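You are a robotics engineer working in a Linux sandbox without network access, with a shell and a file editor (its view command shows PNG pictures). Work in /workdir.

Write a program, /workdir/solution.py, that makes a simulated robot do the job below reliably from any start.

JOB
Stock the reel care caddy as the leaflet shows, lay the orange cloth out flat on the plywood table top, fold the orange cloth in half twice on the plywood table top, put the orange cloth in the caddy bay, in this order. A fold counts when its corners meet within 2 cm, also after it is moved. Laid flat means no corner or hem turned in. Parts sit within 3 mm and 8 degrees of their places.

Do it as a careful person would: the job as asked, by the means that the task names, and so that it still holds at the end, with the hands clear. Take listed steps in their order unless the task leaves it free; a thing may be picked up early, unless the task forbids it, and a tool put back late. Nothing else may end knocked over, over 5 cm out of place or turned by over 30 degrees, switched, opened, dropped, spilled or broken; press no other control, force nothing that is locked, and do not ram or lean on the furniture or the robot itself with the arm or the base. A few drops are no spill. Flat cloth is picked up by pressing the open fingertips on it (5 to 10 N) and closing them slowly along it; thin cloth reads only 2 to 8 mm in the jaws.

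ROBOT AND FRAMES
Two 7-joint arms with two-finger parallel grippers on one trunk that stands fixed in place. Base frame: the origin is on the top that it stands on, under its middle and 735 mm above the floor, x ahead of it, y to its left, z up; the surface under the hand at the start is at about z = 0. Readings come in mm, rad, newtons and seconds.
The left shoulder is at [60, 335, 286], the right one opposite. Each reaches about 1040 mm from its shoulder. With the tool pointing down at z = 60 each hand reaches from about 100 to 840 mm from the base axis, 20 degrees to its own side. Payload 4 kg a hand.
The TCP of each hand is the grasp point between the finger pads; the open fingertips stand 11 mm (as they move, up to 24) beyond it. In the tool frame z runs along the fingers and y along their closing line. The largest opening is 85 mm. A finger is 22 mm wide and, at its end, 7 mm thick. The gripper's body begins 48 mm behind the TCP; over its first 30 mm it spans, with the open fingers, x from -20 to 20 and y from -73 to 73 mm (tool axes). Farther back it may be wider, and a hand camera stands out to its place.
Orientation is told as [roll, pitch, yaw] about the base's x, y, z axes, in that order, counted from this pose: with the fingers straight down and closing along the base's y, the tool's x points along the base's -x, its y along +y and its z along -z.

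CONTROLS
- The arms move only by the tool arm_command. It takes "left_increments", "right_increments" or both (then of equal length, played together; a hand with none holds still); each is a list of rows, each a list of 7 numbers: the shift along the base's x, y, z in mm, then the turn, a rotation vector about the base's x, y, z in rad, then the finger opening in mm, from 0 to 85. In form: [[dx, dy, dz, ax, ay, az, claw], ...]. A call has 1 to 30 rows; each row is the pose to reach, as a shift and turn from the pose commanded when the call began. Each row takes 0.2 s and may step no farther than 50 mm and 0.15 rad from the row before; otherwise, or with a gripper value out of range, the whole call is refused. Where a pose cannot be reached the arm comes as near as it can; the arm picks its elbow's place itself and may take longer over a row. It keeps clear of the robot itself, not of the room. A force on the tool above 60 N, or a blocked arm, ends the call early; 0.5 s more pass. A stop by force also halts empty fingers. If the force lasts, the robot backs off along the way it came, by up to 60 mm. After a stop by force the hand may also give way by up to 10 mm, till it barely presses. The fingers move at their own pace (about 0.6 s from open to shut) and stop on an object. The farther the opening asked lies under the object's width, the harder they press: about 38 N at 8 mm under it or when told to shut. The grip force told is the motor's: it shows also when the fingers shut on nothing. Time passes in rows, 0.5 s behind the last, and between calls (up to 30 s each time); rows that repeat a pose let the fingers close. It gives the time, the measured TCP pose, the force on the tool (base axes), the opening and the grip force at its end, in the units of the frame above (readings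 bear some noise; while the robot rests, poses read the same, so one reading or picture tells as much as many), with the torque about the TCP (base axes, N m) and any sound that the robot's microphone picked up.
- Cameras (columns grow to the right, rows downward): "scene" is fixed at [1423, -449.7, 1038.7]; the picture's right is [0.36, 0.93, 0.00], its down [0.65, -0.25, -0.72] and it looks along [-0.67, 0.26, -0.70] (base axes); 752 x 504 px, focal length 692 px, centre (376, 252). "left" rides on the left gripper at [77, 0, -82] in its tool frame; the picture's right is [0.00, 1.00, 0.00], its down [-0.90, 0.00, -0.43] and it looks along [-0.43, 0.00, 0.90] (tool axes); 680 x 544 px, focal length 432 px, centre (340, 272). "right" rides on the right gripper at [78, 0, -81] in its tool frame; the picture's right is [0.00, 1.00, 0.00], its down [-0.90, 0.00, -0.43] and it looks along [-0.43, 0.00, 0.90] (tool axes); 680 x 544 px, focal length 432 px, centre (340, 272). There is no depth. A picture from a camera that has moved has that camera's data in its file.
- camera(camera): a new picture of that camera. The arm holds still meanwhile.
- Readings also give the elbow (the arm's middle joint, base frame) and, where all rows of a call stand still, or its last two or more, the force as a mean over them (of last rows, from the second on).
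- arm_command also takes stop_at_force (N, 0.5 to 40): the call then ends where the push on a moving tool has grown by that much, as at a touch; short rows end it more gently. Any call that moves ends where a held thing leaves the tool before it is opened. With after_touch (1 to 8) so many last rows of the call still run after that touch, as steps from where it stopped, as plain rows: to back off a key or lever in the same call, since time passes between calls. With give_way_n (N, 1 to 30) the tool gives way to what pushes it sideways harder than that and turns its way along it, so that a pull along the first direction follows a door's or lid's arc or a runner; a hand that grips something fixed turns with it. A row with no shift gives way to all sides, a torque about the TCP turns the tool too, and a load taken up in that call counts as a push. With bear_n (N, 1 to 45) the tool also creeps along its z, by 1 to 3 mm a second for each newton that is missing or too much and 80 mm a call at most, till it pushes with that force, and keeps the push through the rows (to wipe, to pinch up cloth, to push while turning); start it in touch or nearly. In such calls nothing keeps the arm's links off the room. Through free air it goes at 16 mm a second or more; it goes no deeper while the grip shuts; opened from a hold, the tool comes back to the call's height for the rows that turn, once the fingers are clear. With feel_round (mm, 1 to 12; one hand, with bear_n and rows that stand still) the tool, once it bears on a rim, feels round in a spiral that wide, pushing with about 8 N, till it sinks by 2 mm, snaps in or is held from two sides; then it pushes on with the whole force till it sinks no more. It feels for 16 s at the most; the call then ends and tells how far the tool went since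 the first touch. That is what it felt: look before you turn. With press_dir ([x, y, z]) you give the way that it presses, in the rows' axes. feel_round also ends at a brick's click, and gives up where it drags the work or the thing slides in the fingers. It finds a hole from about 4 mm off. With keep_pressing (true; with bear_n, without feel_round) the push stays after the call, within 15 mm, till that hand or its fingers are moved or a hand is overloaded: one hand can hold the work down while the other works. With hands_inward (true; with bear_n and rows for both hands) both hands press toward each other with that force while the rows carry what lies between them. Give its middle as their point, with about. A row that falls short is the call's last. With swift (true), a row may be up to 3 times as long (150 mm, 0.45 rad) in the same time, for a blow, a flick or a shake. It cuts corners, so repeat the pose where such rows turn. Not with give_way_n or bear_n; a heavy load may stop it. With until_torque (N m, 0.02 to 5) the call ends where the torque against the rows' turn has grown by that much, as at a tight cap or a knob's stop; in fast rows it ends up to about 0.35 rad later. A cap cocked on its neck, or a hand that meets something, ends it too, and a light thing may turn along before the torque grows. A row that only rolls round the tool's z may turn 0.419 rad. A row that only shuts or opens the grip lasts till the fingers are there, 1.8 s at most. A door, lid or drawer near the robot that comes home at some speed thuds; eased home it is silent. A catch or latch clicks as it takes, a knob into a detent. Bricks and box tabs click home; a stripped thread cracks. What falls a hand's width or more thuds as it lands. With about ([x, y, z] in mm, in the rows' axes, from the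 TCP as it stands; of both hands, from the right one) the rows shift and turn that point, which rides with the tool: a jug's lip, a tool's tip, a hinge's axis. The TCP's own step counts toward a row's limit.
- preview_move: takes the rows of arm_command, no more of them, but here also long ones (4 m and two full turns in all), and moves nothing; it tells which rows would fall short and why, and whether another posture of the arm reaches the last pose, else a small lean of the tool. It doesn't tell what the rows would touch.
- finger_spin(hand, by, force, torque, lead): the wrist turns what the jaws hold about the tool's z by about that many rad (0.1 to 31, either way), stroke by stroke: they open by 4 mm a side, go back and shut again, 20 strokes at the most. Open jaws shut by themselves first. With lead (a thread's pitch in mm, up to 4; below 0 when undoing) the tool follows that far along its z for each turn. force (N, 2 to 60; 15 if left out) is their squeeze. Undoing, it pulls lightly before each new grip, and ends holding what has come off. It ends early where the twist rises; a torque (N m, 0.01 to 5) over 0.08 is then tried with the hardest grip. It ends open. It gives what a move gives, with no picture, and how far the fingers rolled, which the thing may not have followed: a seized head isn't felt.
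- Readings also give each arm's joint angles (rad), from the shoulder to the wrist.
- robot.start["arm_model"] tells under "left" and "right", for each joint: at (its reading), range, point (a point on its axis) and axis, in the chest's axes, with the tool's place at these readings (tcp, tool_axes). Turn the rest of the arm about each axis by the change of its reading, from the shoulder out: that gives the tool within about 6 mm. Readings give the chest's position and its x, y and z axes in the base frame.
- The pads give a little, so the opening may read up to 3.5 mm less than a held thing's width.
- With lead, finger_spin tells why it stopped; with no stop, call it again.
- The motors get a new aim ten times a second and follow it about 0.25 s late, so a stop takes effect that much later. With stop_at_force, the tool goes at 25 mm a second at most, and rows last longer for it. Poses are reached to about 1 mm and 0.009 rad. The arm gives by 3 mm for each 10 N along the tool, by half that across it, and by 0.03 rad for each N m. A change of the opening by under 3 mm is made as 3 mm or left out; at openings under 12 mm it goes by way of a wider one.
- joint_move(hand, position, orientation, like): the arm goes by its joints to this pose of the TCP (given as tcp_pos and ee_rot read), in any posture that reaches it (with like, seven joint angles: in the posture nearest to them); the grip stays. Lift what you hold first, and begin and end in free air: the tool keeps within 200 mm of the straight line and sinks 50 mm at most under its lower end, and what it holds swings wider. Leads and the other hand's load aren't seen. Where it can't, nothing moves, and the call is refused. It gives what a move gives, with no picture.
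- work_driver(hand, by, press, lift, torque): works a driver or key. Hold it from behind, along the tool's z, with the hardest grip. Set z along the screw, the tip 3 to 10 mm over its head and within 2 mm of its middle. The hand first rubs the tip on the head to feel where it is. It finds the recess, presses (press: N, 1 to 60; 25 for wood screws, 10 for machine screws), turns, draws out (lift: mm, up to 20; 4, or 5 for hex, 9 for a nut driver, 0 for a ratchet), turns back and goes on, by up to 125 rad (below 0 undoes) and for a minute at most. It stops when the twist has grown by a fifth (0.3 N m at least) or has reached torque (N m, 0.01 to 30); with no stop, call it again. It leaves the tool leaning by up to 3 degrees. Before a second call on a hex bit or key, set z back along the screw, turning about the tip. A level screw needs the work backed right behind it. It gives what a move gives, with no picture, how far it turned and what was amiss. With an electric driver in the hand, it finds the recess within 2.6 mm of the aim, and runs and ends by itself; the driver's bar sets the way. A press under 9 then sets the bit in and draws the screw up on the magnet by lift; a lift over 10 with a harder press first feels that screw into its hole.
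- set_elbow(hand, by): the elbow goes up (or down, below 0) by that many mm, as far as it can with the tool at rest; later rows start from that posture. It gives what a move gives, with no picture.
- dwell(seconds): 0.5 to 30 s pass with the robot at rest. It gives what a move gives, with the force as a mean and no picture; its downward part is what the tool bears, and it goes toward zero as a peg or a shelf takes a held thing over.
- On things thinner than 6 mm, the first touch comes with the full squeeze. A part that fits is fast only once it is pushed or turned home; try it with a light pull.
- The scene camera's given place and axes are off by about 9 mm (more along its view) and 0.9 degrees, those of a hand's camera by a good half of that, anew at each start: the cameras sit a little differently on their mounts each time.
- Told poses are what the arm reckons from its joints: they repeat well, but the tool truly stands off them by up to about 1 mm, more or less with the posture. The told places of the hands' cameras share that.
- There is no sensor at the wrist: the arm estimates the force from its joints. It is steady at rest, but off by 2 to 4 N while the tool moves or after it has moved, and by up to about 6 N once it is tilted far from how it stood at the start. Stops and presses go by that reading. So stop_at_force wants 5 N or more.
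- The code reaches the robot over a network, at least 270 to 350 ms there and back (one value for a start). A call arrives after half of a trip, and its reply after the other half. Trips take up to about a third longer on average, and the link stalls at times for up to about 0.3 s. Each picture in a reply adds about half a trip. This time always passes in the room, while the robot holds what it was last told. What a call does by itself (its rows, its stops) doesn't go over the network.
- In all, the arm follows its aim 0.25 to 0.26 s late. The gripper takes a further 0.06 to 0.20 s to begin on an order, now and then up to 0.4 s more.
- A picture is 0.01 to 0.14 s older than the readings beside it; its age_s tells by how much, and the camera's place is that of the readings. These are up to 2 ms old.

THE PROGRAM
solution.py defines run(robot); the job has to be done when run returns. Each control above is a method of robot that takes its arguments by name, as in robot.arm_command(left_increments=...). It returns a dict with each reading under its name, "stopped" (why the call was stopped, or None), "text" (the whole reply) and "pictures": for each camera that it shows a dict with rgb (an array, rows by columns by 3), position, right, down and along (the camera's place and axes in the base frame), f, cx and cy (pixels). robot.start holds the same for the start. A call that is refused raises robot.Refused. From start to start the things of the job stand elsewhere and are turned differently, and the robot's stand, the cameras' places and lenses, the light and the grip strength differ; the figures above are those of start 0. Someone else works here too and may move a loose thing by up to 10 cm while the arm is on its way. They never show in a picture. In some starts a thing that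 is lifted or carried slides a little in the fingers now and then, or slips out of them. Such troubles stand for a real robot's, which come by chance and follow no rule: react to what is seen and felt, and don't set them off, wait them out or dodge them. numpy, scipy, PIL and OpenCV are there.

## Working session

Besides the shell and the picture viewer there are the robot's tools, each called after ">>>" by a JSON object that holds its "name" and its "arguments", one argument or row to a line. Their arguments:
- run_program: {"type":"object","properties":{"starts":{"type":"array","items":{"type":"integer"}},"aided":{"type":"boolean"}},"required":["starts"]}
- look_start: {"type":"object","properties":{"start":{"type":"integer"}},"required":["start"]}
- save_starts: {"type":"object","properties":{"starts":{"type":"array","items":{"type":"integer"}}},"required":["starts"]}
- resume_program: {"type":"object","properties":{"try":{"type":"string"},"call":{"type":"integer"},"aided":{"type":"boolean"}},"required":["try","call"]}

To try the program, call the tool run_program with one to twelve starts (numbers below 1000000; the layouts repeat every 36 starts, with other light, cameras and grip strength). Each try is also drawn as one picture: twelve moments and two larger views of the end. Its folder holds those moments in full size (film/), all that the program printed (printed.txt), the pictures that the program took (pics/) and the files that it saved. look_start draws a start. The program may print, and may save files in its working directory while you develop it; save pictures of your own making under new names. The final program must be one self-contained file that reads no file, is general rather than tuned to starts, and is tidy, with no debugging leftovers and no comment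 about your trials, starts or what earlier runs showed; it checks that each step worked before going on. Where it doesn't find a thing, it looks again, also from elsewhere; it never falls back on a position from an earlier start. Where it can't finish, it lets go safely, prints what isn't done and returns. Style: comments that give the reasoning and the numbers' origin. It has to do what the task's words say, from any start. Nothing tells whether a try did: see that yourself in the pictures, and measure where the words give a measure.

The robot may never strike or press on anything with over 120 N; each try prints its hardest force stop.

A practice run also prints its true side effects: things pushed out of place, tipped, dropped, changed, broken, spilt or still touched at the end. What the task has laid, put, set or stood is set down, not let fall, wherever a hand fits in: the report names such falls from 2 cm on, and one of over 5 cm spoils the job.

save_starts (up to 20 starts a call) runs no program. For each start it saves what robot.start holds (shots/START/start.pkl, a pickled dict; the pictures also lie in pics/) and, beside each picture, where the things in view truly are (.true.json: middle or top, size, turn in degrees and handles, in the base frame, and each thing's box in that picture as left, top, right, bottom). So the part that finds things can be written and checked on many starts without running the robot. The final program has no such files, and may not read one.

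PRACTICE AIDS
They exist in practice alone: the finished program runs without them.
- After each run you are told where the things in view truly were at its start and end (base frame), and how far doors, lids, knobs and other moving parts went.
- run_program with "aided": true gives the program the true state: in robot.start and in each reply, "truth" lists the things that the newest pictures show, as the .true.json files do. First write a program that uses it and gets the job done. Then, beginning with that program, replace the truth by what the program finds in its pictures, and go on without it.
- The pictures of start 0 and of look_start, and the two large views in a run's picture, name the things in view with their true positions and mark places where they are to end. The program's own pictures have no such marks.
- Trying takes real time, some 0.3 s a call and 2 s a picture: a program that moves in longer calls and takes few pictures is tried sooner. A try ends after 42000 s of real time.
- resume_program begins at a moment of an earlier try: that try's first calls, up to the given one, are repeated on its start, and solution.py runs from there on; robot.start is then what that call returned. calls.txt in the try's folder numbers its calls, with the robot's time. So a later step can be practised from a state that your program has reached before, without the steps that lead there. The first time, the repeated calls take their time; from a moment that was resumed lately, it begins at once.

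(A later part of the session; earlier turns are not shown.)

```bash
cd /workdir; cat src/77_edge.py src/80_handling.py
```

```text
# -------------------------------------------- planning to take folded cloth by its faces

# A pinch from above shifts folded layers against each other by 10 mm and more. So folded cloth
# is slid till a hem juts over the table's edge, and is taken there between the flat pads.
# Its four corners are listed counterclockwise, beginning with the two of that hem.
JUT = 15.5              # even limp cloth stands out this far; from 20 mm on it may hang down
PRESS_BACK = 70.0       # the fingertips slide it from there: more cloth before them would buckle

# A hand on a hem: how far its fingers are turned off square, and the side that its camera is on.
Clamp = namedtuple("Clamp", "hand yaw side")


def axis_of(quad):
    """The way from the hem into the cloth."""
    return unit(at(quad[2] + quad[3] - quad[0] - quad[1], 0))


def length_of(quad):
    return dist(quad[:2].mean(0), quad[2:].mean(0))


def taper_of(quad):
    """By how much one side is longer than the other."""
    return dist(quad[0], quad[3]) - dist(quad[1], quad[2])


def hem_first(quad, axis):
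    return max(each_hem(quad), key=lambda rolled: axis_of(rolled) @ axis)


def slide_ways(quad, target):
    """(cost, points, headings) of curves for the pressed spot. Cloth that is pulled near one end
    swings in behind like a trailer; what it must be turned beyond that may wrinkle it."""
    axes = axis_of(quad), axis_of(target)
    start, end = (at(q[:2].mean(0), 0) + axis * PRESS_BACK for q, axis in zip((quad, target), axes))
    length, span, angle = length_of(quad), dist(start, end), heading(axes[0])
    arm, limp = length / 2 - PRESS_BACK, 2 * (length / SIDE) ** 3
    swing = arm / (arm ** 2 + (length ** 2 + dist(*quad[:2]) ** 2) / 12)   # rad for each mm aside
    turned = abs(wrap(heading(axes[1]) - angle))
    t = np.linspace(0, 1, 3 + int(max(span / 16, turned / 0.08)))[:, None]
    shares, bulges = (0, 0.35, 0.7), (0, -0.7, -0.35, 0.35, 0.7) if turned > 1 else (0,)
    for lead, tail, bulge in itertools.product(shares, shares, bulges):
        aside = np.cross(UP, end - start) * bulge
        points = ((1 - t) ** 3 * start + 3 * (1 - t) ** 2 * t * (start - axes[0] * lead * span + aside)
                  + 3 * (1 - t) * t ** 2 * (end + axes[1] * tail * span + aside) + t ** 3 * end)
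        angles, cost = [angle], 0.0
        for x, y, _ in np.diff(points, axis=0):
            c, s = np.cos(angles[-1]), np.sin(angles[-1])
            angles.append(angles[-1] - swing * (c * y - s * x))
            cost += np.hypot(x, y) / 500 + limp * max(c * x + s * y, 0) / 60   # pushing wrinkles it too
        forced = wrap(heading(axes[1]) - angles[-1])
        for first, last in ((0, 1), (0, 0.55), (0.3, 0.7)):
            yield (cost + abs(forced) * (limp + 0.05 / (last - first)), points,
                   angles + forced * np.clip((t[:, 0] - first) / (last - first), 0, 1))


def free_slides(bench, jobs):
    """Of all ways for these (cost, quad, target), those that keep clear: (cost, target, stations)."""
    for cost, quad, target, points, angles in cheapest(
            (cost + extra, quad, target, points, angles) for cost, quad, target in jobs
            for extra, points, angles in slide_ways(quad, target)):
        border = from_base([*points[0, :2], angles[0]], border_of(quad, 8))
        swept = np.array([to_base([*p[:2], angle], border) for p, angle in zip(points, angles)])
        room, jut = bench.sliding_room(swept).min(1), bench.overhang(swept).max(1)
        if room.min() > min(room[0] - 3, 5) and jut.max() < max(jut[0], JUT) + 18:
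            yield cost, target, list(zip(points, angles))


def pressing(bench, hand, stations, turned):
    """Poses with both fingertips on the cloth at each station, or None."""
    poses = []
    for point, angle in stations:
        way = toward(angle + turned)
        way *= np.sign(way @ outward(hand, point))
        lean = least_lean(hand, at(point, 12), way)
        poses.append(touching(at(point, 2), angle + turned, way * min(lean, 1), 70))
        if lean > 0.75 or not workable(bench, {hand: poses[-1]}):
            return None
    return poses


def slide_plan(bench, jobs):
    """(hand, poses, target) for the best of these (cost, quad, target), or None."""
    for _, target, stations in itertools.islice(free_slides(bench, jobs), 40):
        plans = []
        for hand, turned in itertools.product(HANDS, np.radians(np.arange(0, 360, 30))):
            poses = pressing(bench, hand, stations, turned)
            if poses:
                plans.append((max(np.hypot(*pose[4:6]) + 0.05 * twist(hand, pose) ** 2 for pose in poses)
                              + 0.1 * abs(np.sin(turned)), hand, poses))
        if plans:
            return *cheapest(plans)[0][1:], target
    return None


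def clamping(clamp, tip, axis, path, opening=0.0):
    """Poses for each (along the axis, up, degrees) of the path, with the fingertips that far from
    the tip, and the fingers pitched down by that much about the hem."""
    z = turn(clamp.yaw) @ axis
    x = np.cross(z, UP) * clamp.side
    level, poses = np.column_stack([x, np.cross(z, x), z]), []
    for along, up, degrees in path:
        R = cv2.Rodrigues(np.cross(UP, axis) * np.radians(degrees))[0] @ level
        poses.append(pose_of(tip + axis * along + UP * up - 24 * R[:, 2], R, opening))
    return poses


def taking(clamp, tip, axis):
    """From above, round the hem and onto it; 12 degrees keep the lower finger off the table."""
    return clamping(clamp, tip, axis, ((-40, 130, 60), (-45, 60, 25), (-35, 2, 12), (0, 2, 12)), 50)


def folding_over(bench, clamp, tip, axis, depth, length, aside):
    """(cost, poses that lay the held hem on the far one, poses that let go). The arch is so low
    that the cloth hangs slack, and what lies on the table stays there."""
    # Stowing shifts the upper layers by 7 mm away from the loose side; most of that is made up for.
    end, axis = length + 2 - 2 * depth, turn(-np.sign(aside) * 5 / length) @ axis
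    low = 15 + 9 * abs(np.sin(clamp.yaw))   # any lower, the finger would drag the layers under it
    lay = clamping(clamp, tip, axis, ((8, 25, 45), (30, 52, 80), (70, 75, 90), (130, 85, 90), (190, 75, 90),
                                      (end - 40, 52, 92), (end - 18, 27, 108), (end - 3, low - 1, 130)))
    leave = clamping(clamp, tip, axis, ((end - 1, low + 1, 130), (end - 1, low + 1, 130),
                                        (end + 35, low + 3, 130), (end + 45, 80, 110)), 12)
    return [(0, lay, leave)]


def into_bay(bench, clamp, tip, axis, depth, length, aside):
    """The same for hanging the cloth and laying it along the bay. It lands 20 mm inside one wall
    and is dragged 40 mm, which pulls it straight. Close to its shoulder the hand must slant."""
    caddy, hang = bench.frame(), length - depth
    slants = (90, 55), (90, 68), (70, 55), (55, 55), (45, 50)   # degrees, in the air and at the end
    for (steep, pitch), way in itertools.product(slants, (-1, 1)):
        trail = toward(caddy[2]) * way
        middle = to_base(caddy, at(BAY_MIDDLE, BAY_Z)) + np.cross(trail, UP) * aside
        end = middle + trail * (BAY_HALF[0] - 60 - hang)
        near = middle + trail * np.clip((tip - middle) @ trail, -110, 110)   # round the arm's foot
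        lift = clamping(clamp, tip, axis, ((8, 30, 45), (35, 90, 80), (70, hang + 70, 90)))
        over = clamping(clamp, near, unit(axis + trail), ((0, hang + 62, max(steep, 70)),))
        bend = (90 - steep) / 3   # from slanting fingers it hangs that far before them
        down = clamping(clamp, end, trail, (
            (hang + 50 - bend, hang + 55, steep), (hang + 48 - bend, hang + 15, steep),
            (hang + 10 - bend, hang - 25, steep), (70, 65, steep - (steep - pitch) / 7),
            (25, 28, (steep + pitch) / 2), (0, 11, pitch)))
        leave = clamping(clamp, end, trail, ((-1, 12, pitch), (-1, 12, pitch), (-28, 18, pitch + 7),
                                             (-32, 90, min(steep, 75))), 16)
        yield (pitch - steep + 35) / 60 + 0.03 * twist(clamp.hand, down[0]) ** 2, lift + over + down, leave


def gauging(bench, clamp, tip, axis, depth, length, aside):
    """The same for a hem that is only gauged. Pads that are turned would cover less of it."""
    return [(10 * clamp.yaw ** 2, [], [])] if abs(clamp.yaw) < 0.3 else []


def clamp_plan(bench, quad, aside, then):
    """(cost, hand, poses to take the hem, to lay it, to let go) or None. The hand takes it that
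    far to the right of its middle; then is one of the three functions above."""
    axis, hem, plans = axis_of(quad), at(quad[:2].mean(0), 0), []
    yaws = np.radians(sorted(range(-35, 36, 7), key=abs))
    for yaw, hand, side in itertools.product(yaws, HANDS, (-1, 1)):
        if 3 * yaw ** 2 > least_cost(plans, np.inf):
            break
        # The pad is 22 mm wide; its nearer corner stays 2.5 mm off the table.
        clamp, tip = Clamp(hand, yaw, side), hem + at(quad[1] - quad[0], 0) * aside / (SIDE / 2)
        depth = (bench.overhang(tip) - 2.5 - 11 * abs(np.sin(yaw))) / (axis @ bench.edge[1])
        tip = tip + axis * depth
        take = taking(clamp, tip, axis)
        if all(can_take(hand, pose) for pose in take):
            for cost, lay, leave in then(bench, clamp, tip, axis, depth, length_of(quad), aside):
                knots = unwound(hand, take + lay + leave)
                # Bench.clearance takes the bay as filled to the brim.
                if all(workable(bench, {hand: changed(pose, z=max(pose[2], 70))}, 4)
                       for pose in [*knots, *(knots[1:] + knots[:-1]) / 2]):
                    plans.append((cost + 3 * yaw ** 2 + 0.03 * twist(hand, take[-1]) ** 2
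                                  + 4 * max(wrist_bend(hand, take[-2]) - 1.75, 0), hand, take, lay, leave))
                    break
    return cheapest(plans)[0] if plans else None


def edge_places(bench, length, *clamps):
    """(cost, quad) of places at the edge where cloth of that length can be taken in each of these
    ways (aside, then), and 20 mm to either side of which it can too."""
    middle, inward = bench.edge
    quads = [rectangle(middle + np.cross(inward, UP) * along - inward * JUT, inward, length, SIDE / 2)
             for along in np.arange(-700, 701, 20)]
    costs = np.where([bench.sliding_room(border_of(quad, 10)).min() > -10 for quad in quads], 0, np.inf)
    for clamp in clamps:
        for k in np.flatnonzero(costs < np.inf):
            costs[k] += (clamp_plan(bench, quads[k], *clamp) or [np.inf])[0]
    return [(2 * cost, quad) for cost, quad in zip(maximum_filter1d(costs, 3), quads) if cost < np.inf]


def at_the_edge(bench, places, jut):
    """The places, moved to where the edge was last seen."""
    inward = bench.edge[1]
    hems = [(cost, at(quad[:2].mean(0), 0), length_of(quad)) for cost, quad in places]
    return [(cost, rectangle(hem + inward * (bench.overhang(hem) - jut), inward, length, SIDE / 2))
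            for cost, hem, length in hems]


# ------------------------------------------------------------------ handling the cloth

class Handling:
    """The looks and moves that all work on the cloth is made of."""

    def __init__(self, rig, bench):
        self.rig, self.bench = rig, bench
        self.spot = None      # where the cloth was last seen or laid
        self.held = None      # the lane that it was last laid in, while it still lies there

    def alone(self, hand, goal):
        """One hand goes to the goal, the other out of its way."""
        return travel_both(self.rig, self.bench, {hand: goal, other(hand): parking(other(hand))})

    def view_of(self, spot, height, short=0.2):
        """(hand, view) of the spot from that height, or from the next that is clear; or None."""
        hand = nearer_hand(spot)
        for height in range(height, 601, 40):
            pose = overlook(hand, spot, height, short)
            if pose is not None and self.bench.clearance(hand, pose) > 15 and self.alone(hand, pose):
                view = self.rig.look(hand)
                self.bench.find_edge(hand, view)
                return hand, view
        return None

    def look(self, height=560):
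        """Look down on the cloth till a picture shows all of it; search the table if need be."""
        spots = [to_base(self.bench.frame(), (u, v, 0)) for u, v in
                 ((380, 0), (380, -250), (380, 250), (0, -250), (-380, 0))]
        for spot in [self.spot] * (self.spot is not None) + spots:
            outline = None
            for aim in ((height, 0.2), (600, 0.22), (600, 0.08)):
                seen = self.view_of(spot, *aim)
                outline = seen and see_cloth(self.bench, *seen, spot) or outline
                if outline is None and aim[0] == 600:
                    break
                if outline is not None:
                    spot = self.spot = outline.centre
                    if outline.whole:
                        break
            if outline is not None:
                return outline
            height = 600
        raise Trouble("the cloth wasn't found")

    def curls(self, quad):
        """How far each corner's tip curls up, by two close views 60 mm apart."""
        rig, curls = self.rig, np.zeros(4)
        for k, corner in enumerate(quad):
            inward = unit(quad.mean(0) - corner)
            seen = self.view_of(corner + 20 * inward, 240, 0.1)
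            if seen:
                hand, first = seen
                here = rig.pose(hand)
                beside = [changed(here, by=at(axes_of(here)[:, 1], 0) * aside) for aside in (-60, 60)]
                rig.go(hand, max(beside, key=lambda pose: self.bench.clearance(hand, pose)))
                curls[k] = curl_of(first, rig.look(hand), corner, inward)
        return curls

    def holding(self, hand):
        return self.rig.opening[hand] == 0 and self.rig.width(hand) > 1.1

    def mind_the_leaflet(self):
        """Before a hand goes lower: an elbow that has strayed aside would come down on it."""
        for hand in filter(self.bench.behind_the_rack, HANDS):
            self.rig.raise_elbow(hand)

    def touch_down(self, poses):
        """Bring the fingertips to 5 mm over these poses; False if they can't get there."""
        hover = {hand: reaching(hand, changed(pose, by=120 * UP)) for hand, pose in poses.items()}
        if not travel_both(self.rig, self.bench, {hand: hover.get(hand, parking(hand)) for hand in HANDS}):
            return False
        for up, step in ((22, 45), (5, 8)):
            self.mind_the_leaflet()
            self.rig.move({hand: [changed(pose, by=up * UP)] for hand, pose in poses.items()}, step)
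        return True

    def bear(self, changes, force, steps):
        """Press the fingertips on the table while each hand goes to its (opening, shift)."""
        ways = {}
        for hand, (opening, shift) in changes.items():
            here = self.rig.pose(hand)
            ways[hand] = [here] * 7    # the push takes over a second to build up
            for share in np.minimum(np.arange(1, steps + 3) / steps, 1):
                pose = changed(here, opening=here[6] + (opening - here[6]) * share, by=shift * share)
                ways[hand].append(changed(pose, by=UP * (tip_drop(pose) - tip_drop(here))))
        self.rig.move(ways, bear_n=force, press_dir=[0, 0, -1])

    def pinch(self, poses, kind=Hold):
        """Press the open fingertips on the cloth and close them slowly; gives the hold or None."""
        rig = self.rig
        if not self.touch_down(poses):
            return None
        # The cloth between two hands can't stretch: the inner fingertips stay where they are.
        self.bear({hand: (0, way * PINCH / 2) for hand, way in toward_each_other(poses).items()}, 8, 5)
        hold = kind({hand: rig.pose(hand) for hand in poses})
        rig.move({hand: [changed(rig.pose(hand), by=12 * UP)] for hand in poses})
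        if all(map(self.holding, poses)):
            return hold
        self.smooth_out(poses)
        return None

    def withdraw(self, hands, opening, away=np.zeros(3)):
        rig = self.rig
        rig.move({hand: [changed(rig.pose(hand), opening=opening)] * 2
                  + [reaching(hand, changed(rig.pose(hand), opening=opening, by=by))
                     for by in (away + 15 * UP, away + 100 * UP)] for hand in hands}, 25)

    def smooth_out(self, hands):
        """Undo the pinches: the fingertips press on the cloth as they open, and pull it flat."""
        rig, opening = self.rig, PINCH + 8
        rig.move({hand: [changed(rig.pose(hand), by=-8 * UP)] for hand in hands}, 8)
        ways = toward_each_other({hand: rig.pose(hand) for hand in hands})
        self.bear({hand: (opening, -way * opening / 2) for hand, way in ways.items()}, 5, 6)
        self.withdraw(hands, opening)

    def follow(self, ways, step):
        """Carry the cloth along each hand's poses. Where it slips out of a hand the call ends;
        then go on, so that the other hand still lays it down."""
        hand, first = next(iter(ways)), 0
        for _ in range(3):
            stopped = self.rig.move({hand: way[first:] for hand, way in ways.items()}, step)
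            if "left the tool" not in (stopped or ""):
                break
            spans = [dist(pose[:3], self.rig.pose(hand)[:3]) for pose in ways[hand][first:]]
            first += min(np.argmin(spans) + 1, len(spans) - 1)

    def carry(self, hold, places, step=22.0):
        """Move the hold through these places."""
        stations = [hold.poses(*place) for place in places]
        self.follow({hand: [poses[hand] for poses in stations] for hand in hold.hands}, step)
        hold.middle, hold.heading, _ = places[-1]

    def lower(self, hold, places):
        """Lay the hanging cloth down through these places."""
        self.rig.wait(0.5)   # till it hangs still
        for place in places:
            self.mind_the_leaflet()
            self.carry(hold, [place], 18)

    def stroke(self, first, last, pull):
        """Pass the shut fingertips from one point to the other. Unless pull is None, they then
        press on the cloth there and shift by that much."""
        rig, options = self.rig, []
        for hand, turned, far, tilt in itertools.product(HANDS, (0, -1, 1), np.arange(0, 1, 0.1), (0, 0.3)):
            lean = outward(hand, last) * far + unit(at(last - first, 0)) * tilt
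            poses = [touching(p, heading(outward(hand, last)) + turned, lean, 0) for p in (first, last)]
            if all(workable(self.bench, {hand: changed(pose, by=UP * up)})
                   for pose in poses for up in (-4, 35)):
                options.append((far + tilt + 0.1 * abs(turned), hand, poses))
        for _, hand, poses in cheapest(options, 1):
            if self.alone(hand, changed(poses[0], by=35 * UP)):
                rig.go(hand, *poses, step=12)
                if pull is not None:
                    self.bear({hand: (0, pull)}, 5, 1)
                rig.go(hand, changed(rig.pose(hand), by=40 * UP))

    def slide(self, jobs):
        """Slide the cloth for the best of these (cost, quad, target), with two fingertips pressed
        on it; gives that target and the angle turned, or None."""
        rig, plan = self.rig, slide_plan(self.bench, jobs)
        if plan is None or not self.touch_down({plan[0]: plan[1][0]}):
            return None
        hand, poses, target = plan
        for first in range(0, len(poses) - 1, 12):   # so many fit in one call
            here = rig.pose(hand)
            way = [changed(pose, by=UP * (here[2] - poses[first][2])) for pose in poses[first + 1:][:12]]
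            rig.go(hand, *[here] * 5, *way, step=30, bear_n=5, press_dir=[0, 0, -1])
        rig.go(hand, *(reaching(hand, changed(rig.pose(hand), by=up * UP)) for up in (25, 70)))
        self.spot, self.held = target.mean(0), None
        return target, poses[-1][3] - poses[0][3]
```

```bash
cd /workdir; cat src/82_spread.py src/85_fold.py src/90_run.py
```

```text
# ----------------------------------------------------------------- spreading the cloth

# No new attempt is begun after so many seconds on the robot's clock, or on the computer's.
PATIENCE, WALL_PATIENCE = 7200.0, 22000.0


class Spreading(Handling):
    """Lays the cloth out flat, where it can be taken up for the first fold."""

    def __init__(self, rig, bench):
        super().__init__(rig, bench)
        self.doubled = False  # whether it lies bent back along the line that it last hung from
        self.chance = np.random.default_rng(0)   # so that a choice that fails isn't repeated

        def next_pinch(lane, flip):
            # It is best taken by the opposite hem next; above all if it was turned over, which
            # leaves the held hem doubled.
            costs = [least_cost(hem_pinches(bench, hem), 8) for hem in each_hem(laid_quad(lane, SPREAD))]
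            return costs[2] if flip else 0.4 * costs[2] + 0.6 * min(costs)

        self.lanes = Lanes(bench, SPREAD, next_pinch)

    def stretch(self, hold, widest):
        """Move the hands apart till the cloth between them is taut, but no wider than that."""
        rig, along = self.rig, toward(hold.heading)
        for _ in range(8):
            hold.span = widest
            rig.move({hand: [pose] for hand, pose in hold.poses(hold.middle, hold.heading, 0).items()},
                     22, stop_at_force=6)
            hold.span = dist(*(fingertip(rig.pose(hand)) for hand in HANDS))
            pull = (rig.force("left") - rig.force("right")) @ along / 2
            if pull > 2.5 or hold.span > widest - 5 or not all(map(self.holding, HANDS)):
                break
        hold.span -= 4 + 2 * max(pull, 0)   # the arms give by about 1 mm a newton each

    def lay(self, hold, way, lane):
        """Follow the way that Hold.way_to gave, or its end; its last five places are the lane."""
        self.carry(hold, way[:-4])
        self.lower(hold, way[-4:-2] if self.doubled else way[-4:])
        self.spot, self.held = laid_quad(lane, SPREAD).mean(0), lane

    def was_held(self, point):
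        """Whether the cloth has just hung from the hem that lies there."""
        return self.held is not None and (point - self.held.middle) @ self.held.trail < 70

    def staleness(self, a, b):
        """What speaks against these tips because the cloth has just hung from them."""
        near = sum(self.was_held(tip.point) for tip in (a, b))
        return 0.8 * near if self.doubled else 0.6 * (near == 2)

    def lane_for(self, hold, flip):
        return self.lanes.best(hold, flip, lambda lane: 8 * abs(hold.turns_over(lane) - (2 * flip - 1)))

    def spread_plans(self, outline, flip):
        """Ways to hang the cloth from two tips, best first: neighbouring true corners are best.
        It is to be laid with its other face up if flip."""
        pairs, plans = [], []
        for a, b in itertools.combinations(outline.corners(), 2):
            apart = dist(a.point, b.point) / SIDE
            merit = (a.score + b.score + 0.7 * min(apart, 1) - 8 * max(apart - 1.03, 0)
                     - 3 * max(0.85 * np.sqrt(outline.area) / SIDE - apart, 0))
            if apart > 0.4:
                merit += self.chance.normal(0, 0.07) - self.staleness(a, b) * (not flip)
                pairs.append((-merit, a, b))
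        for flaw, a, b in cheapest(pairs):
            if flaw + 0.15 > least_cost(plans, np.inf):
                break
            ends = [corner_spots(outline, tip, mate.point, PINCH_INSET) for tip, mate in ((a, b), (b, a))]
            for cost, poses in pinch_pairs(self.bench, ends, 2):
                hold = HemHold(poses, outline.centre)
                hold.span = max(hold.span - PINCH, SPREAD.span)
                extra, lane, way = self.lane_for(hold, flip)
                if lane:
                    plans.append((flaw + 0.1 * cost + 0.05 * extra, poses, lane, way))
        return cheapest(plans)

    def spread(self, outline, flip):
        """Hang the cloth from two pinches, stretch it and lay it down."""
        plans = self.spread_plans(outline, flip)
        if not plans:
            self.drag(outline)
            return
        _, poses, lane, way = plans[0]
        hold = self.pinch(poses, functools.partial(HemHold, centre=outline.centre))
        if hold is None:
            return
        if hold.span < SPREAD.span - 20:   # the way was planned for hands that far apart
            pinched, hold.middle = {hand: [self.rig.pose(hand)] for hand in HANDS}, way[0][0]
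            self.stretch(hold, SPREAD.span)
            if hold.span < SPREAD.span - 20:
                _, lane, way = self.lane_for(hold, flip)
            if lane is None:
                self.rig.move(pinched, 22)
                self.smooth_out(HANDS)
                self.drag(self.look())
                return
        easiest = min(range(2, len(way) - 4), key=lambda k: max(
            dist(way[k][0], shoulder) for shoulder in SHOULDER.values()))
        self.carry(hold, way[:easiest + 1])
        if all(map(self.holding, HANDS)):
            self.stretch(hold, 1.3 * SIDE)
        # Held by opposite corners it is wider than planned; it must then sag to fit the lane.
        sides = np.outer([-1, 1], toward(lane.heading))
        while hold.span > SPREAD.span + 40 and not (
                hold.can_follow(self.bench, way[easiest:])
                and self.bench.cloth_room(lane.middle + sides * (hold.span / 2 + 50)).min() > 15):
            hold.span -= 30
        self.doubled = hold.turns_over(lane) >= 0.5
        self.lay(hold, way[easiest:], lane)
        if self.doubled:
            self.let_slip(hold, lane)
        else:
            self.smooth_out(HANDS)

    def let_slip(self, hold, lane):
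        """Let go of a hem that is bent back over the cloth, so that it falls forward."""
        path = (45, 30, 0), (35, 26, 24), (20, 20, 24), (-10, 14, 24), (-10, 90, 24)
        stations = [(hold.poses(lane.middle + lane.trail * back + UP * up, hold.heading, 0), opening)
                    for back, up, opening in path]
        self.rig.move({hand: [changed(poses[hand], opening=opening) for poses, opening in stations]
                       for hand in HANDS}, 12)

    def drag(self, outline):
        """With one hand, hang the cloth from a tip and lay it where both arms reach it."""
        options = [(cost - 3 * corner.score, hand, pose) for corner in outline.corners() for hand in HANDS
                   for cost, pose in pinch_poses(self.bench, hand, corner_spots(
                       outline, corner, outline.centre, 15))[:2]]
        for _, hand, pose in cheapest(options, 8):
            _, lane, way = self.lanes.best(Hold({hand: pose}), False)
            if lane:
                hold, self.doubled = self.pinch({hand: pose}), False
                if hold:
                    self.lay(hold, way, lane)
                    self.withdraw([hand], PINCH)
                return
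        raise Trouble("the cloth lies where no hand can pinch it")

    def sweep(self, corner, inward, shortfall):
        """Brush a corner outward. A tip that only stands up is then pressed flat; on a corner
        that is tucked under, that would set the crease."""
        self.stroke(at(corner + inward * (2 * shortfall + 30), 6), at(corner + inward * 9, 4),
                    -4 * inward if shortfall < 14 else None)

    def faults(self, outline):
        """The corners that are turned in, of cloth that is open enough to tell them."""
        if self.doubled and outline.area > 0.78 * SIDE ** 2:
            return [fault for fault in outline.turned_in() if not self.was_held(fault[0])]
        return outline.turned_in() if outline.hems_lie_out() else []

    def tidy(self, outline):
        """Brush out the corners that are turned in, while that helps; gives the outline then."""
        earlier = np.inf
        while True:
            faults = self.faults(outline)
            total = sum(shortfall + 10 for *_, shortfall in faults)
            if not 0 < total < earlier - 6:
                return outline
            for fault in faults:
                self.sweep(*fault)
            outline, earlier = self.look(), total

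    def square_up(self, outline):
        """Cloth stays askew as it was laid, and its halves would lie apart by as much when it is
        folded. So pull its shorter diagonal out; gives the outline then."""
        quad = min(each_hem(outline.quad()), key=lambda rolled: dist(*rolled[::2]))
        along, lack = unit(quad[2] - quad[0]), (dist(*quad[1::2]) - dist(*quad[::2])) / 2
        closings = heading(along) + np.radians([0, 45, 90, 135])
        ends = [[Spot(0, at(corner, 0) + way * 48, closing) for closing in closings]
                for corner, way in ((quad[0], along), (quad[2], -along))]
        pairs = pinch_pairs(self.bench, ends, 1) if lack > 4 else []
        if not (pairs and self.touch_down(pairs[0][1])):
            return outline
        # The first 4 mm go into the arm's give.
        self.bear({hand: (PINCH, along * np.sign(along @ (pose[:3] - outline.centre)) * (lack / 2 + 4))
                   for hand, pose in pairs[0][1].items()}, 5, 4)
        self.withdraw(HANDS, PINCH)
        return self.look()

    def flatten(self):
        """Spread the cloth till it lies flat; gives its outline then."""
        misses = 0
        while self.rig.read["clock"] < PATIENCE and time.monotonic() - self.rig.begun < WALL_PATIENCE:
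            outline = self.tidy(self.look())
            if outline.is_flat():
                outline = self.square_up(outline)
            if outline.is_flat():
                return outline
            # What brushing doesn't turn out is tucked under. A tuck may fall open as it hangs;
            # a small one that hasn't done so keeps its crease, and must be brought to the top.
            creased = any(shortfall < 22 and not self.was_held(point)
                          for point, _, shortfall in self.faults(outline))
            misses = 0 if self.doubled else misses + (outline.area > 0.86 * SIDE ** 2)
            self.spread(outline, not self.doubled and (creased or misses > 3))
        raise Trouble("no attempt has passed its checks in time")



# ------------------------------------------------------- folding and stowing the cloth

GAUGED = 18.0           # the pads reach this far into the loose corner, along both its hems


def well_folded(outline, length, most):
    """Whether the outline is true to that much. Layers that lie apart make it larger than the
    folded cloth, or askew; a pleat that hides a corner dents it. A good fold is 2 mm over size,
    since its layers stand off the table."""
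    return (np.abs(outline.excess(length, SIDE / 2) - [2, 2, 2, 2, 0]).max() < most
            and outline.inside(border_of(outline.quad(), 50)).min() > 2 - most)


class Folding(Spreading):
    """Folds the flat cloth twice and lays it in the bay."""

    def __init__(self, rig, bench):
        super().__init__(rig, bench)
        self.loose = None     # from the folded cloth's middle toward its loose corners
        self.end = None       # the same toward the end that the second fold lays on top
        self.refusals = 0     # how often it lay flat, but not so that a fold was likely to hold
        for u in (200, 0, 400, -200):
            if bench.edge is None:
                self.view_of(to_base(bench.frame(), (u, -300, 0)), 440)
        if bench.edge is None:
            raise Trouble("the table's edge wasn't found")
        self.places = edge_places(bench, SIDE, (0, folding_over))

        def next_slide(lane, end):
            quad = hem_first(laid_quad(lane, FOLD), -end * toward(lane.heading))
            return least_cost(itertools.islice(free_slides(
                bench, [(cost, quad, place) for cost, place in self.places[::2]]), 1), 30)

        self.fold_lanes = Lanes(bench, FOLD, next_slide)

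    def ready_to_fold(self, outline):
        """A plan for the first fold, after sliding the cloth in reach; or None, after spreading it anew.

        Corners keep their curl, however hard they are pressed. That does no harm under two layers.
        But the uppermost corner stands up by it, and the one under that tucks in from 10 mm on.
        """
        quad, curls = outline.quad(), self.curls(outline.quad())
        risks = [[2.5 * max(top - 1, 0) + 1.5 * max(under - 4, 0) for top, under in (pair, pair[::-1])]
                 for pair in (np.roll(curls, k)[:2] for k in range(4))]
        terms = risks, self.held.trail if self.held else np.zeros(3), 9 + 3 * self.refusals
        for _ in range(3):
            plan = fold_plan(self.bench, self.fold_lanes, quad, *terms)
            if plan:
                return plan
            places = fold_places(self.bench, self.fold_lanes, quad, *terms)
            if not self.slide([(cost, *hems) for cost, place in places
                               for hems in zip(each_hem(quad), each_hem(place))]):
                break
            outline = self.look()
            quad = hem_first(outline.quad(), axis_of(quad))
            if not outline.is_flat():
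                break
        self.refusals += 1
        self.spread(self.look(), np.min(risks) > terms[2])   # if no hem will do, curls are turned down
        return None

    def first_fold(self, outline):
        """Lift the cloth by its middle line, so that its halves hang face to face, and lay it
        down so. Gives the outline of the folded cloth, or None."""
        plan = self.ready_to_fold(outline)
        hold = plan and self.pinch(plan[0], RidgeHold)
        if not hold:
            return None
        if self.refusals < 2 and not all(1.75 < self.rig.width(hand) < 2.8 for hand in HANDS):
            self.refusals += 1   # more or less than two layers: it would hang with a pleat
            self.smooth_out(HANDS)
            return None
        _, lane, way, self.end = plan
        # A corner that curls the wrong way may be tucked under at first; the drag bends it back.
        for rise in (way[:-4], way[-2:-6:-1]):
            self.carry(hold, rise, 25)
            self.lower(hold, way[-4:])
        self.withdraw(HANDS, 14, -32 * lane.trail)
        self.spot, self.held = laid_quad(lane, FOLD).mean(0), lane
        self.loose, self.doubled, self.refusals = lane.trail, True, self.refusals // 2
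        outline = self.look(400)
        return outline if well_folded(outline, SIDE, 13) else None

    def shift(self, jobs):
        """Slide the folded cloth for one of these jobs; gives its quad then, or None."""
        # Where no hand can turn it all the way, it is first drawn nearer.
        slid = self.slide(jobs) or self.slide([(cost, quad, quad + (target - quad).mean(0) / 2)
                                               for cost, quad, target in jobs])
        if slid is None:
            return None
        self.loose = turn(slid[1]) @ self.loose
        return hem_first(self.look(360).quad(), axis_of(slid[0]))

    def to_the_edge(self, quad, places, jut, clamps):
        """Slide the cloth to one of these places, where the quad's first hem juts over the table's
        edge. Gives its quad then and a plan for each clamp (aside, then) on that hem."""
        bench, length, taper, aim = self.bench, length_of(quad), taper_of(quad), jut
        for attempt in range(6):
            quad = self.shift([(cost, quad, target) for cost, target in at_the_edge(bench, places, aim)])
            if quad is None:
                break
            if attempt < 2 and length > 200 and abs(taper_of(quad) - taper) > 14:
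                # A strip that is turned far buckles on one side; a pull at its far end draws it out.
                far = np.roll(quad, 2, 0)
                drawn = self.shift([(0, far, far + 70 * axis_of(quad))])
                quad = quad if drawn is None else np.roll(drawn, 2, 0)
                continue
            axis = axis_of(quad)
            quad[:2] -= axis * max(length - length_of(quad) - 3, 0)   # what hangs down doesn't show
            juts = bench.overhang(quad[:2])
            if abs(juts.mean() - jut) < 3 and np.ptp(juts) < 15 and axis @ bench.edge[1] > np.cos(0.14):
                plans = [clamp_plan(bench, quad, *clamp) for clamp in clamps]
                if all(plans):
                    return quad, plans
            # A short slide is partly lost in the arm's give.
            aim = jut + np.clip(jut - juts.mean(), -3, 3)
        return None, None

    def loose_side(self, quad):
        """1 if the loose corners are at the right end of the quad's first hem, else -1."""
        return np.sign((quad[1] - quad[0]) @ self.loose)

    def take_hem(self, plan, thinnest, thickest=np.inf):
        """Close the pads on the hem and, if it reads that thick, lay it as planned; True then.
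        The jaws read 2.4 on two layers, 3.1 on three and 4.0 on four."""
        rig, (_, hand, take, lay, leave) = self.rig, plan
        if not self.alone(hand, take[0]):
            return False
        rig.go(hand, *take[1:-1])
        if rig.go(hand, take[-1], stop_at_force=10):   # the reckoned force jumps at times
            rig.go(hand, take[-1], stop_at_force=10)
        rig.go(hand, *(changed(rig.pose(hand), opening=opening) for opening in (34, 20, 0, 0)))
        right = thinnest < rig.width(hand) < thickest
        if right and lay:
            self.follow({hand: lay[:-5]}, 18)
            rig.wait(0.5)   # till it hangs still
            self.follow({hand: lay[-5:]}, 13)
            rig.go(hand, *leave, step=10)
        else:
            rig.go(hand, take[-1], *take[::-1], step=25)
        return right

    def second_fold(self, outline):
        """Lay one end of the strip on the other. Gives the outline of the folded cloth, or None."""
        quad = hem_first(outline.quad(), -self.end)
        # The loose corners stray least if the hand is a little nearer to them.
        clamps = [(13 * self.loose_side(quad), folding_over)]
        for jut in (JUT, JUT + 4):   # a layer that the pads miss lies farther back
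            quad, plans = self.to_the_edge(quad, self.places, jut, clamps)
            if not plans:
                break
            if self.take_hem(plans[0], 1.8):
                self.spot = self.spot + self.bench.edge[1] * SIDE / 4
                outline = self.look(320)
                return outline if well_folded(outline, SIDE / 2, 18) else None
            quad = hem_first(self.look(360).quad(), axis_of(quad))
        return None

    def stow(self, outline):
        """Carry the cloth by the side where all four layers end, and lay it in the bay. No picture
        shows the inner corners: they meet if the pads find just four layers at the loose corner."""
        bench, quad = self.bench, hem_first(outline.quad(), -self.loose)
        self.loose = self.loose + bench.edge[1]
        seen = self.view_of(to_base(bench.frame(), (0, 40, 0)), 360)
        if seen:
            bench.follow_caddy(*seen, 0.24)   # the containers hide much of the rack now
        side = self.loose_side(quad)
        clamps = [(side * (SIDE / 4 + 11 - GAUGED), gauging), (side * 13, into_bay)]
        _, plans = self.to_the_edge(quad, edge_places(bench, SIDE / 2, *clamps), GAUGED + 1.5, clamps)
        if not (plans and self.take_hem(plans[0], 3.65, 4.45) and self.take_hem(plans[1], 3.55)):
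            return False
        self.spot = to_base(bench.frame(), at(BAY_MIDDLE, 0))
        outline = self.look(320)
        local = from_base(bench.frame(), outline.border)[:, :2] - BAY_MIDDLE
        return (np.abs(local) < BAY_HALF + 6).all() and well_folded(outline, SIDE / 2, 19)

# ----------------------------------------------------------------------------- the job

STEPS = ["stocking the caddy", "laying the cloth flat", "its first fold", "its second fold",
         "putting it in the bay"]


def put_cloth_away(rig, bench, steps):
    """Spread, fold and stow the cloth; a step that fails its check is begun again from flat."""
    bench.map_room()
    cloth = Folding(rig, bench)
    while True:
        steps[:] = STEPS[1:]
        done = cloth.flatten()
        for step in (cloth.first_fold, cloth.second_fold, cloth.stow):
            del steps[0]
            done = step(done)
            if not done:
                break
        else:
            steps.clear()
            return


def let_go_safely(rig):
    """Lower whatever is still held till it rests, and open the fingers."""
    for hand in HANDS:
        pose = rig.pose(hand)
        if rig.read[hand + "_grip_force"] > 8 and rig.width(hand) > 1.1:
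            rig.feel_down(hand, changed(pose, z=tip_drop(pose) + 4), 6)
            rig.go(hand, changed(rig.pose(hand), opening=min(rig.width(hand) + 20, WIDE)))


def run(robot):
    rig, steps = Rig(robot), list(STEPS)
    try:
        bench = survey(rig)
        Stocking(rig, bench).stock()
        put_cloth_away(rig, bench, steps)
        travel_both(rig, bench, {hand: parking(hand) for hand in HANDS})
    except Exception as trouble:   # whatever it was, the hands must end empty and clear
        print(f"Not done: {', '.join(steps)} ({trouble})")
        let_go_safely(rig)
        unwind_both(rig)
```

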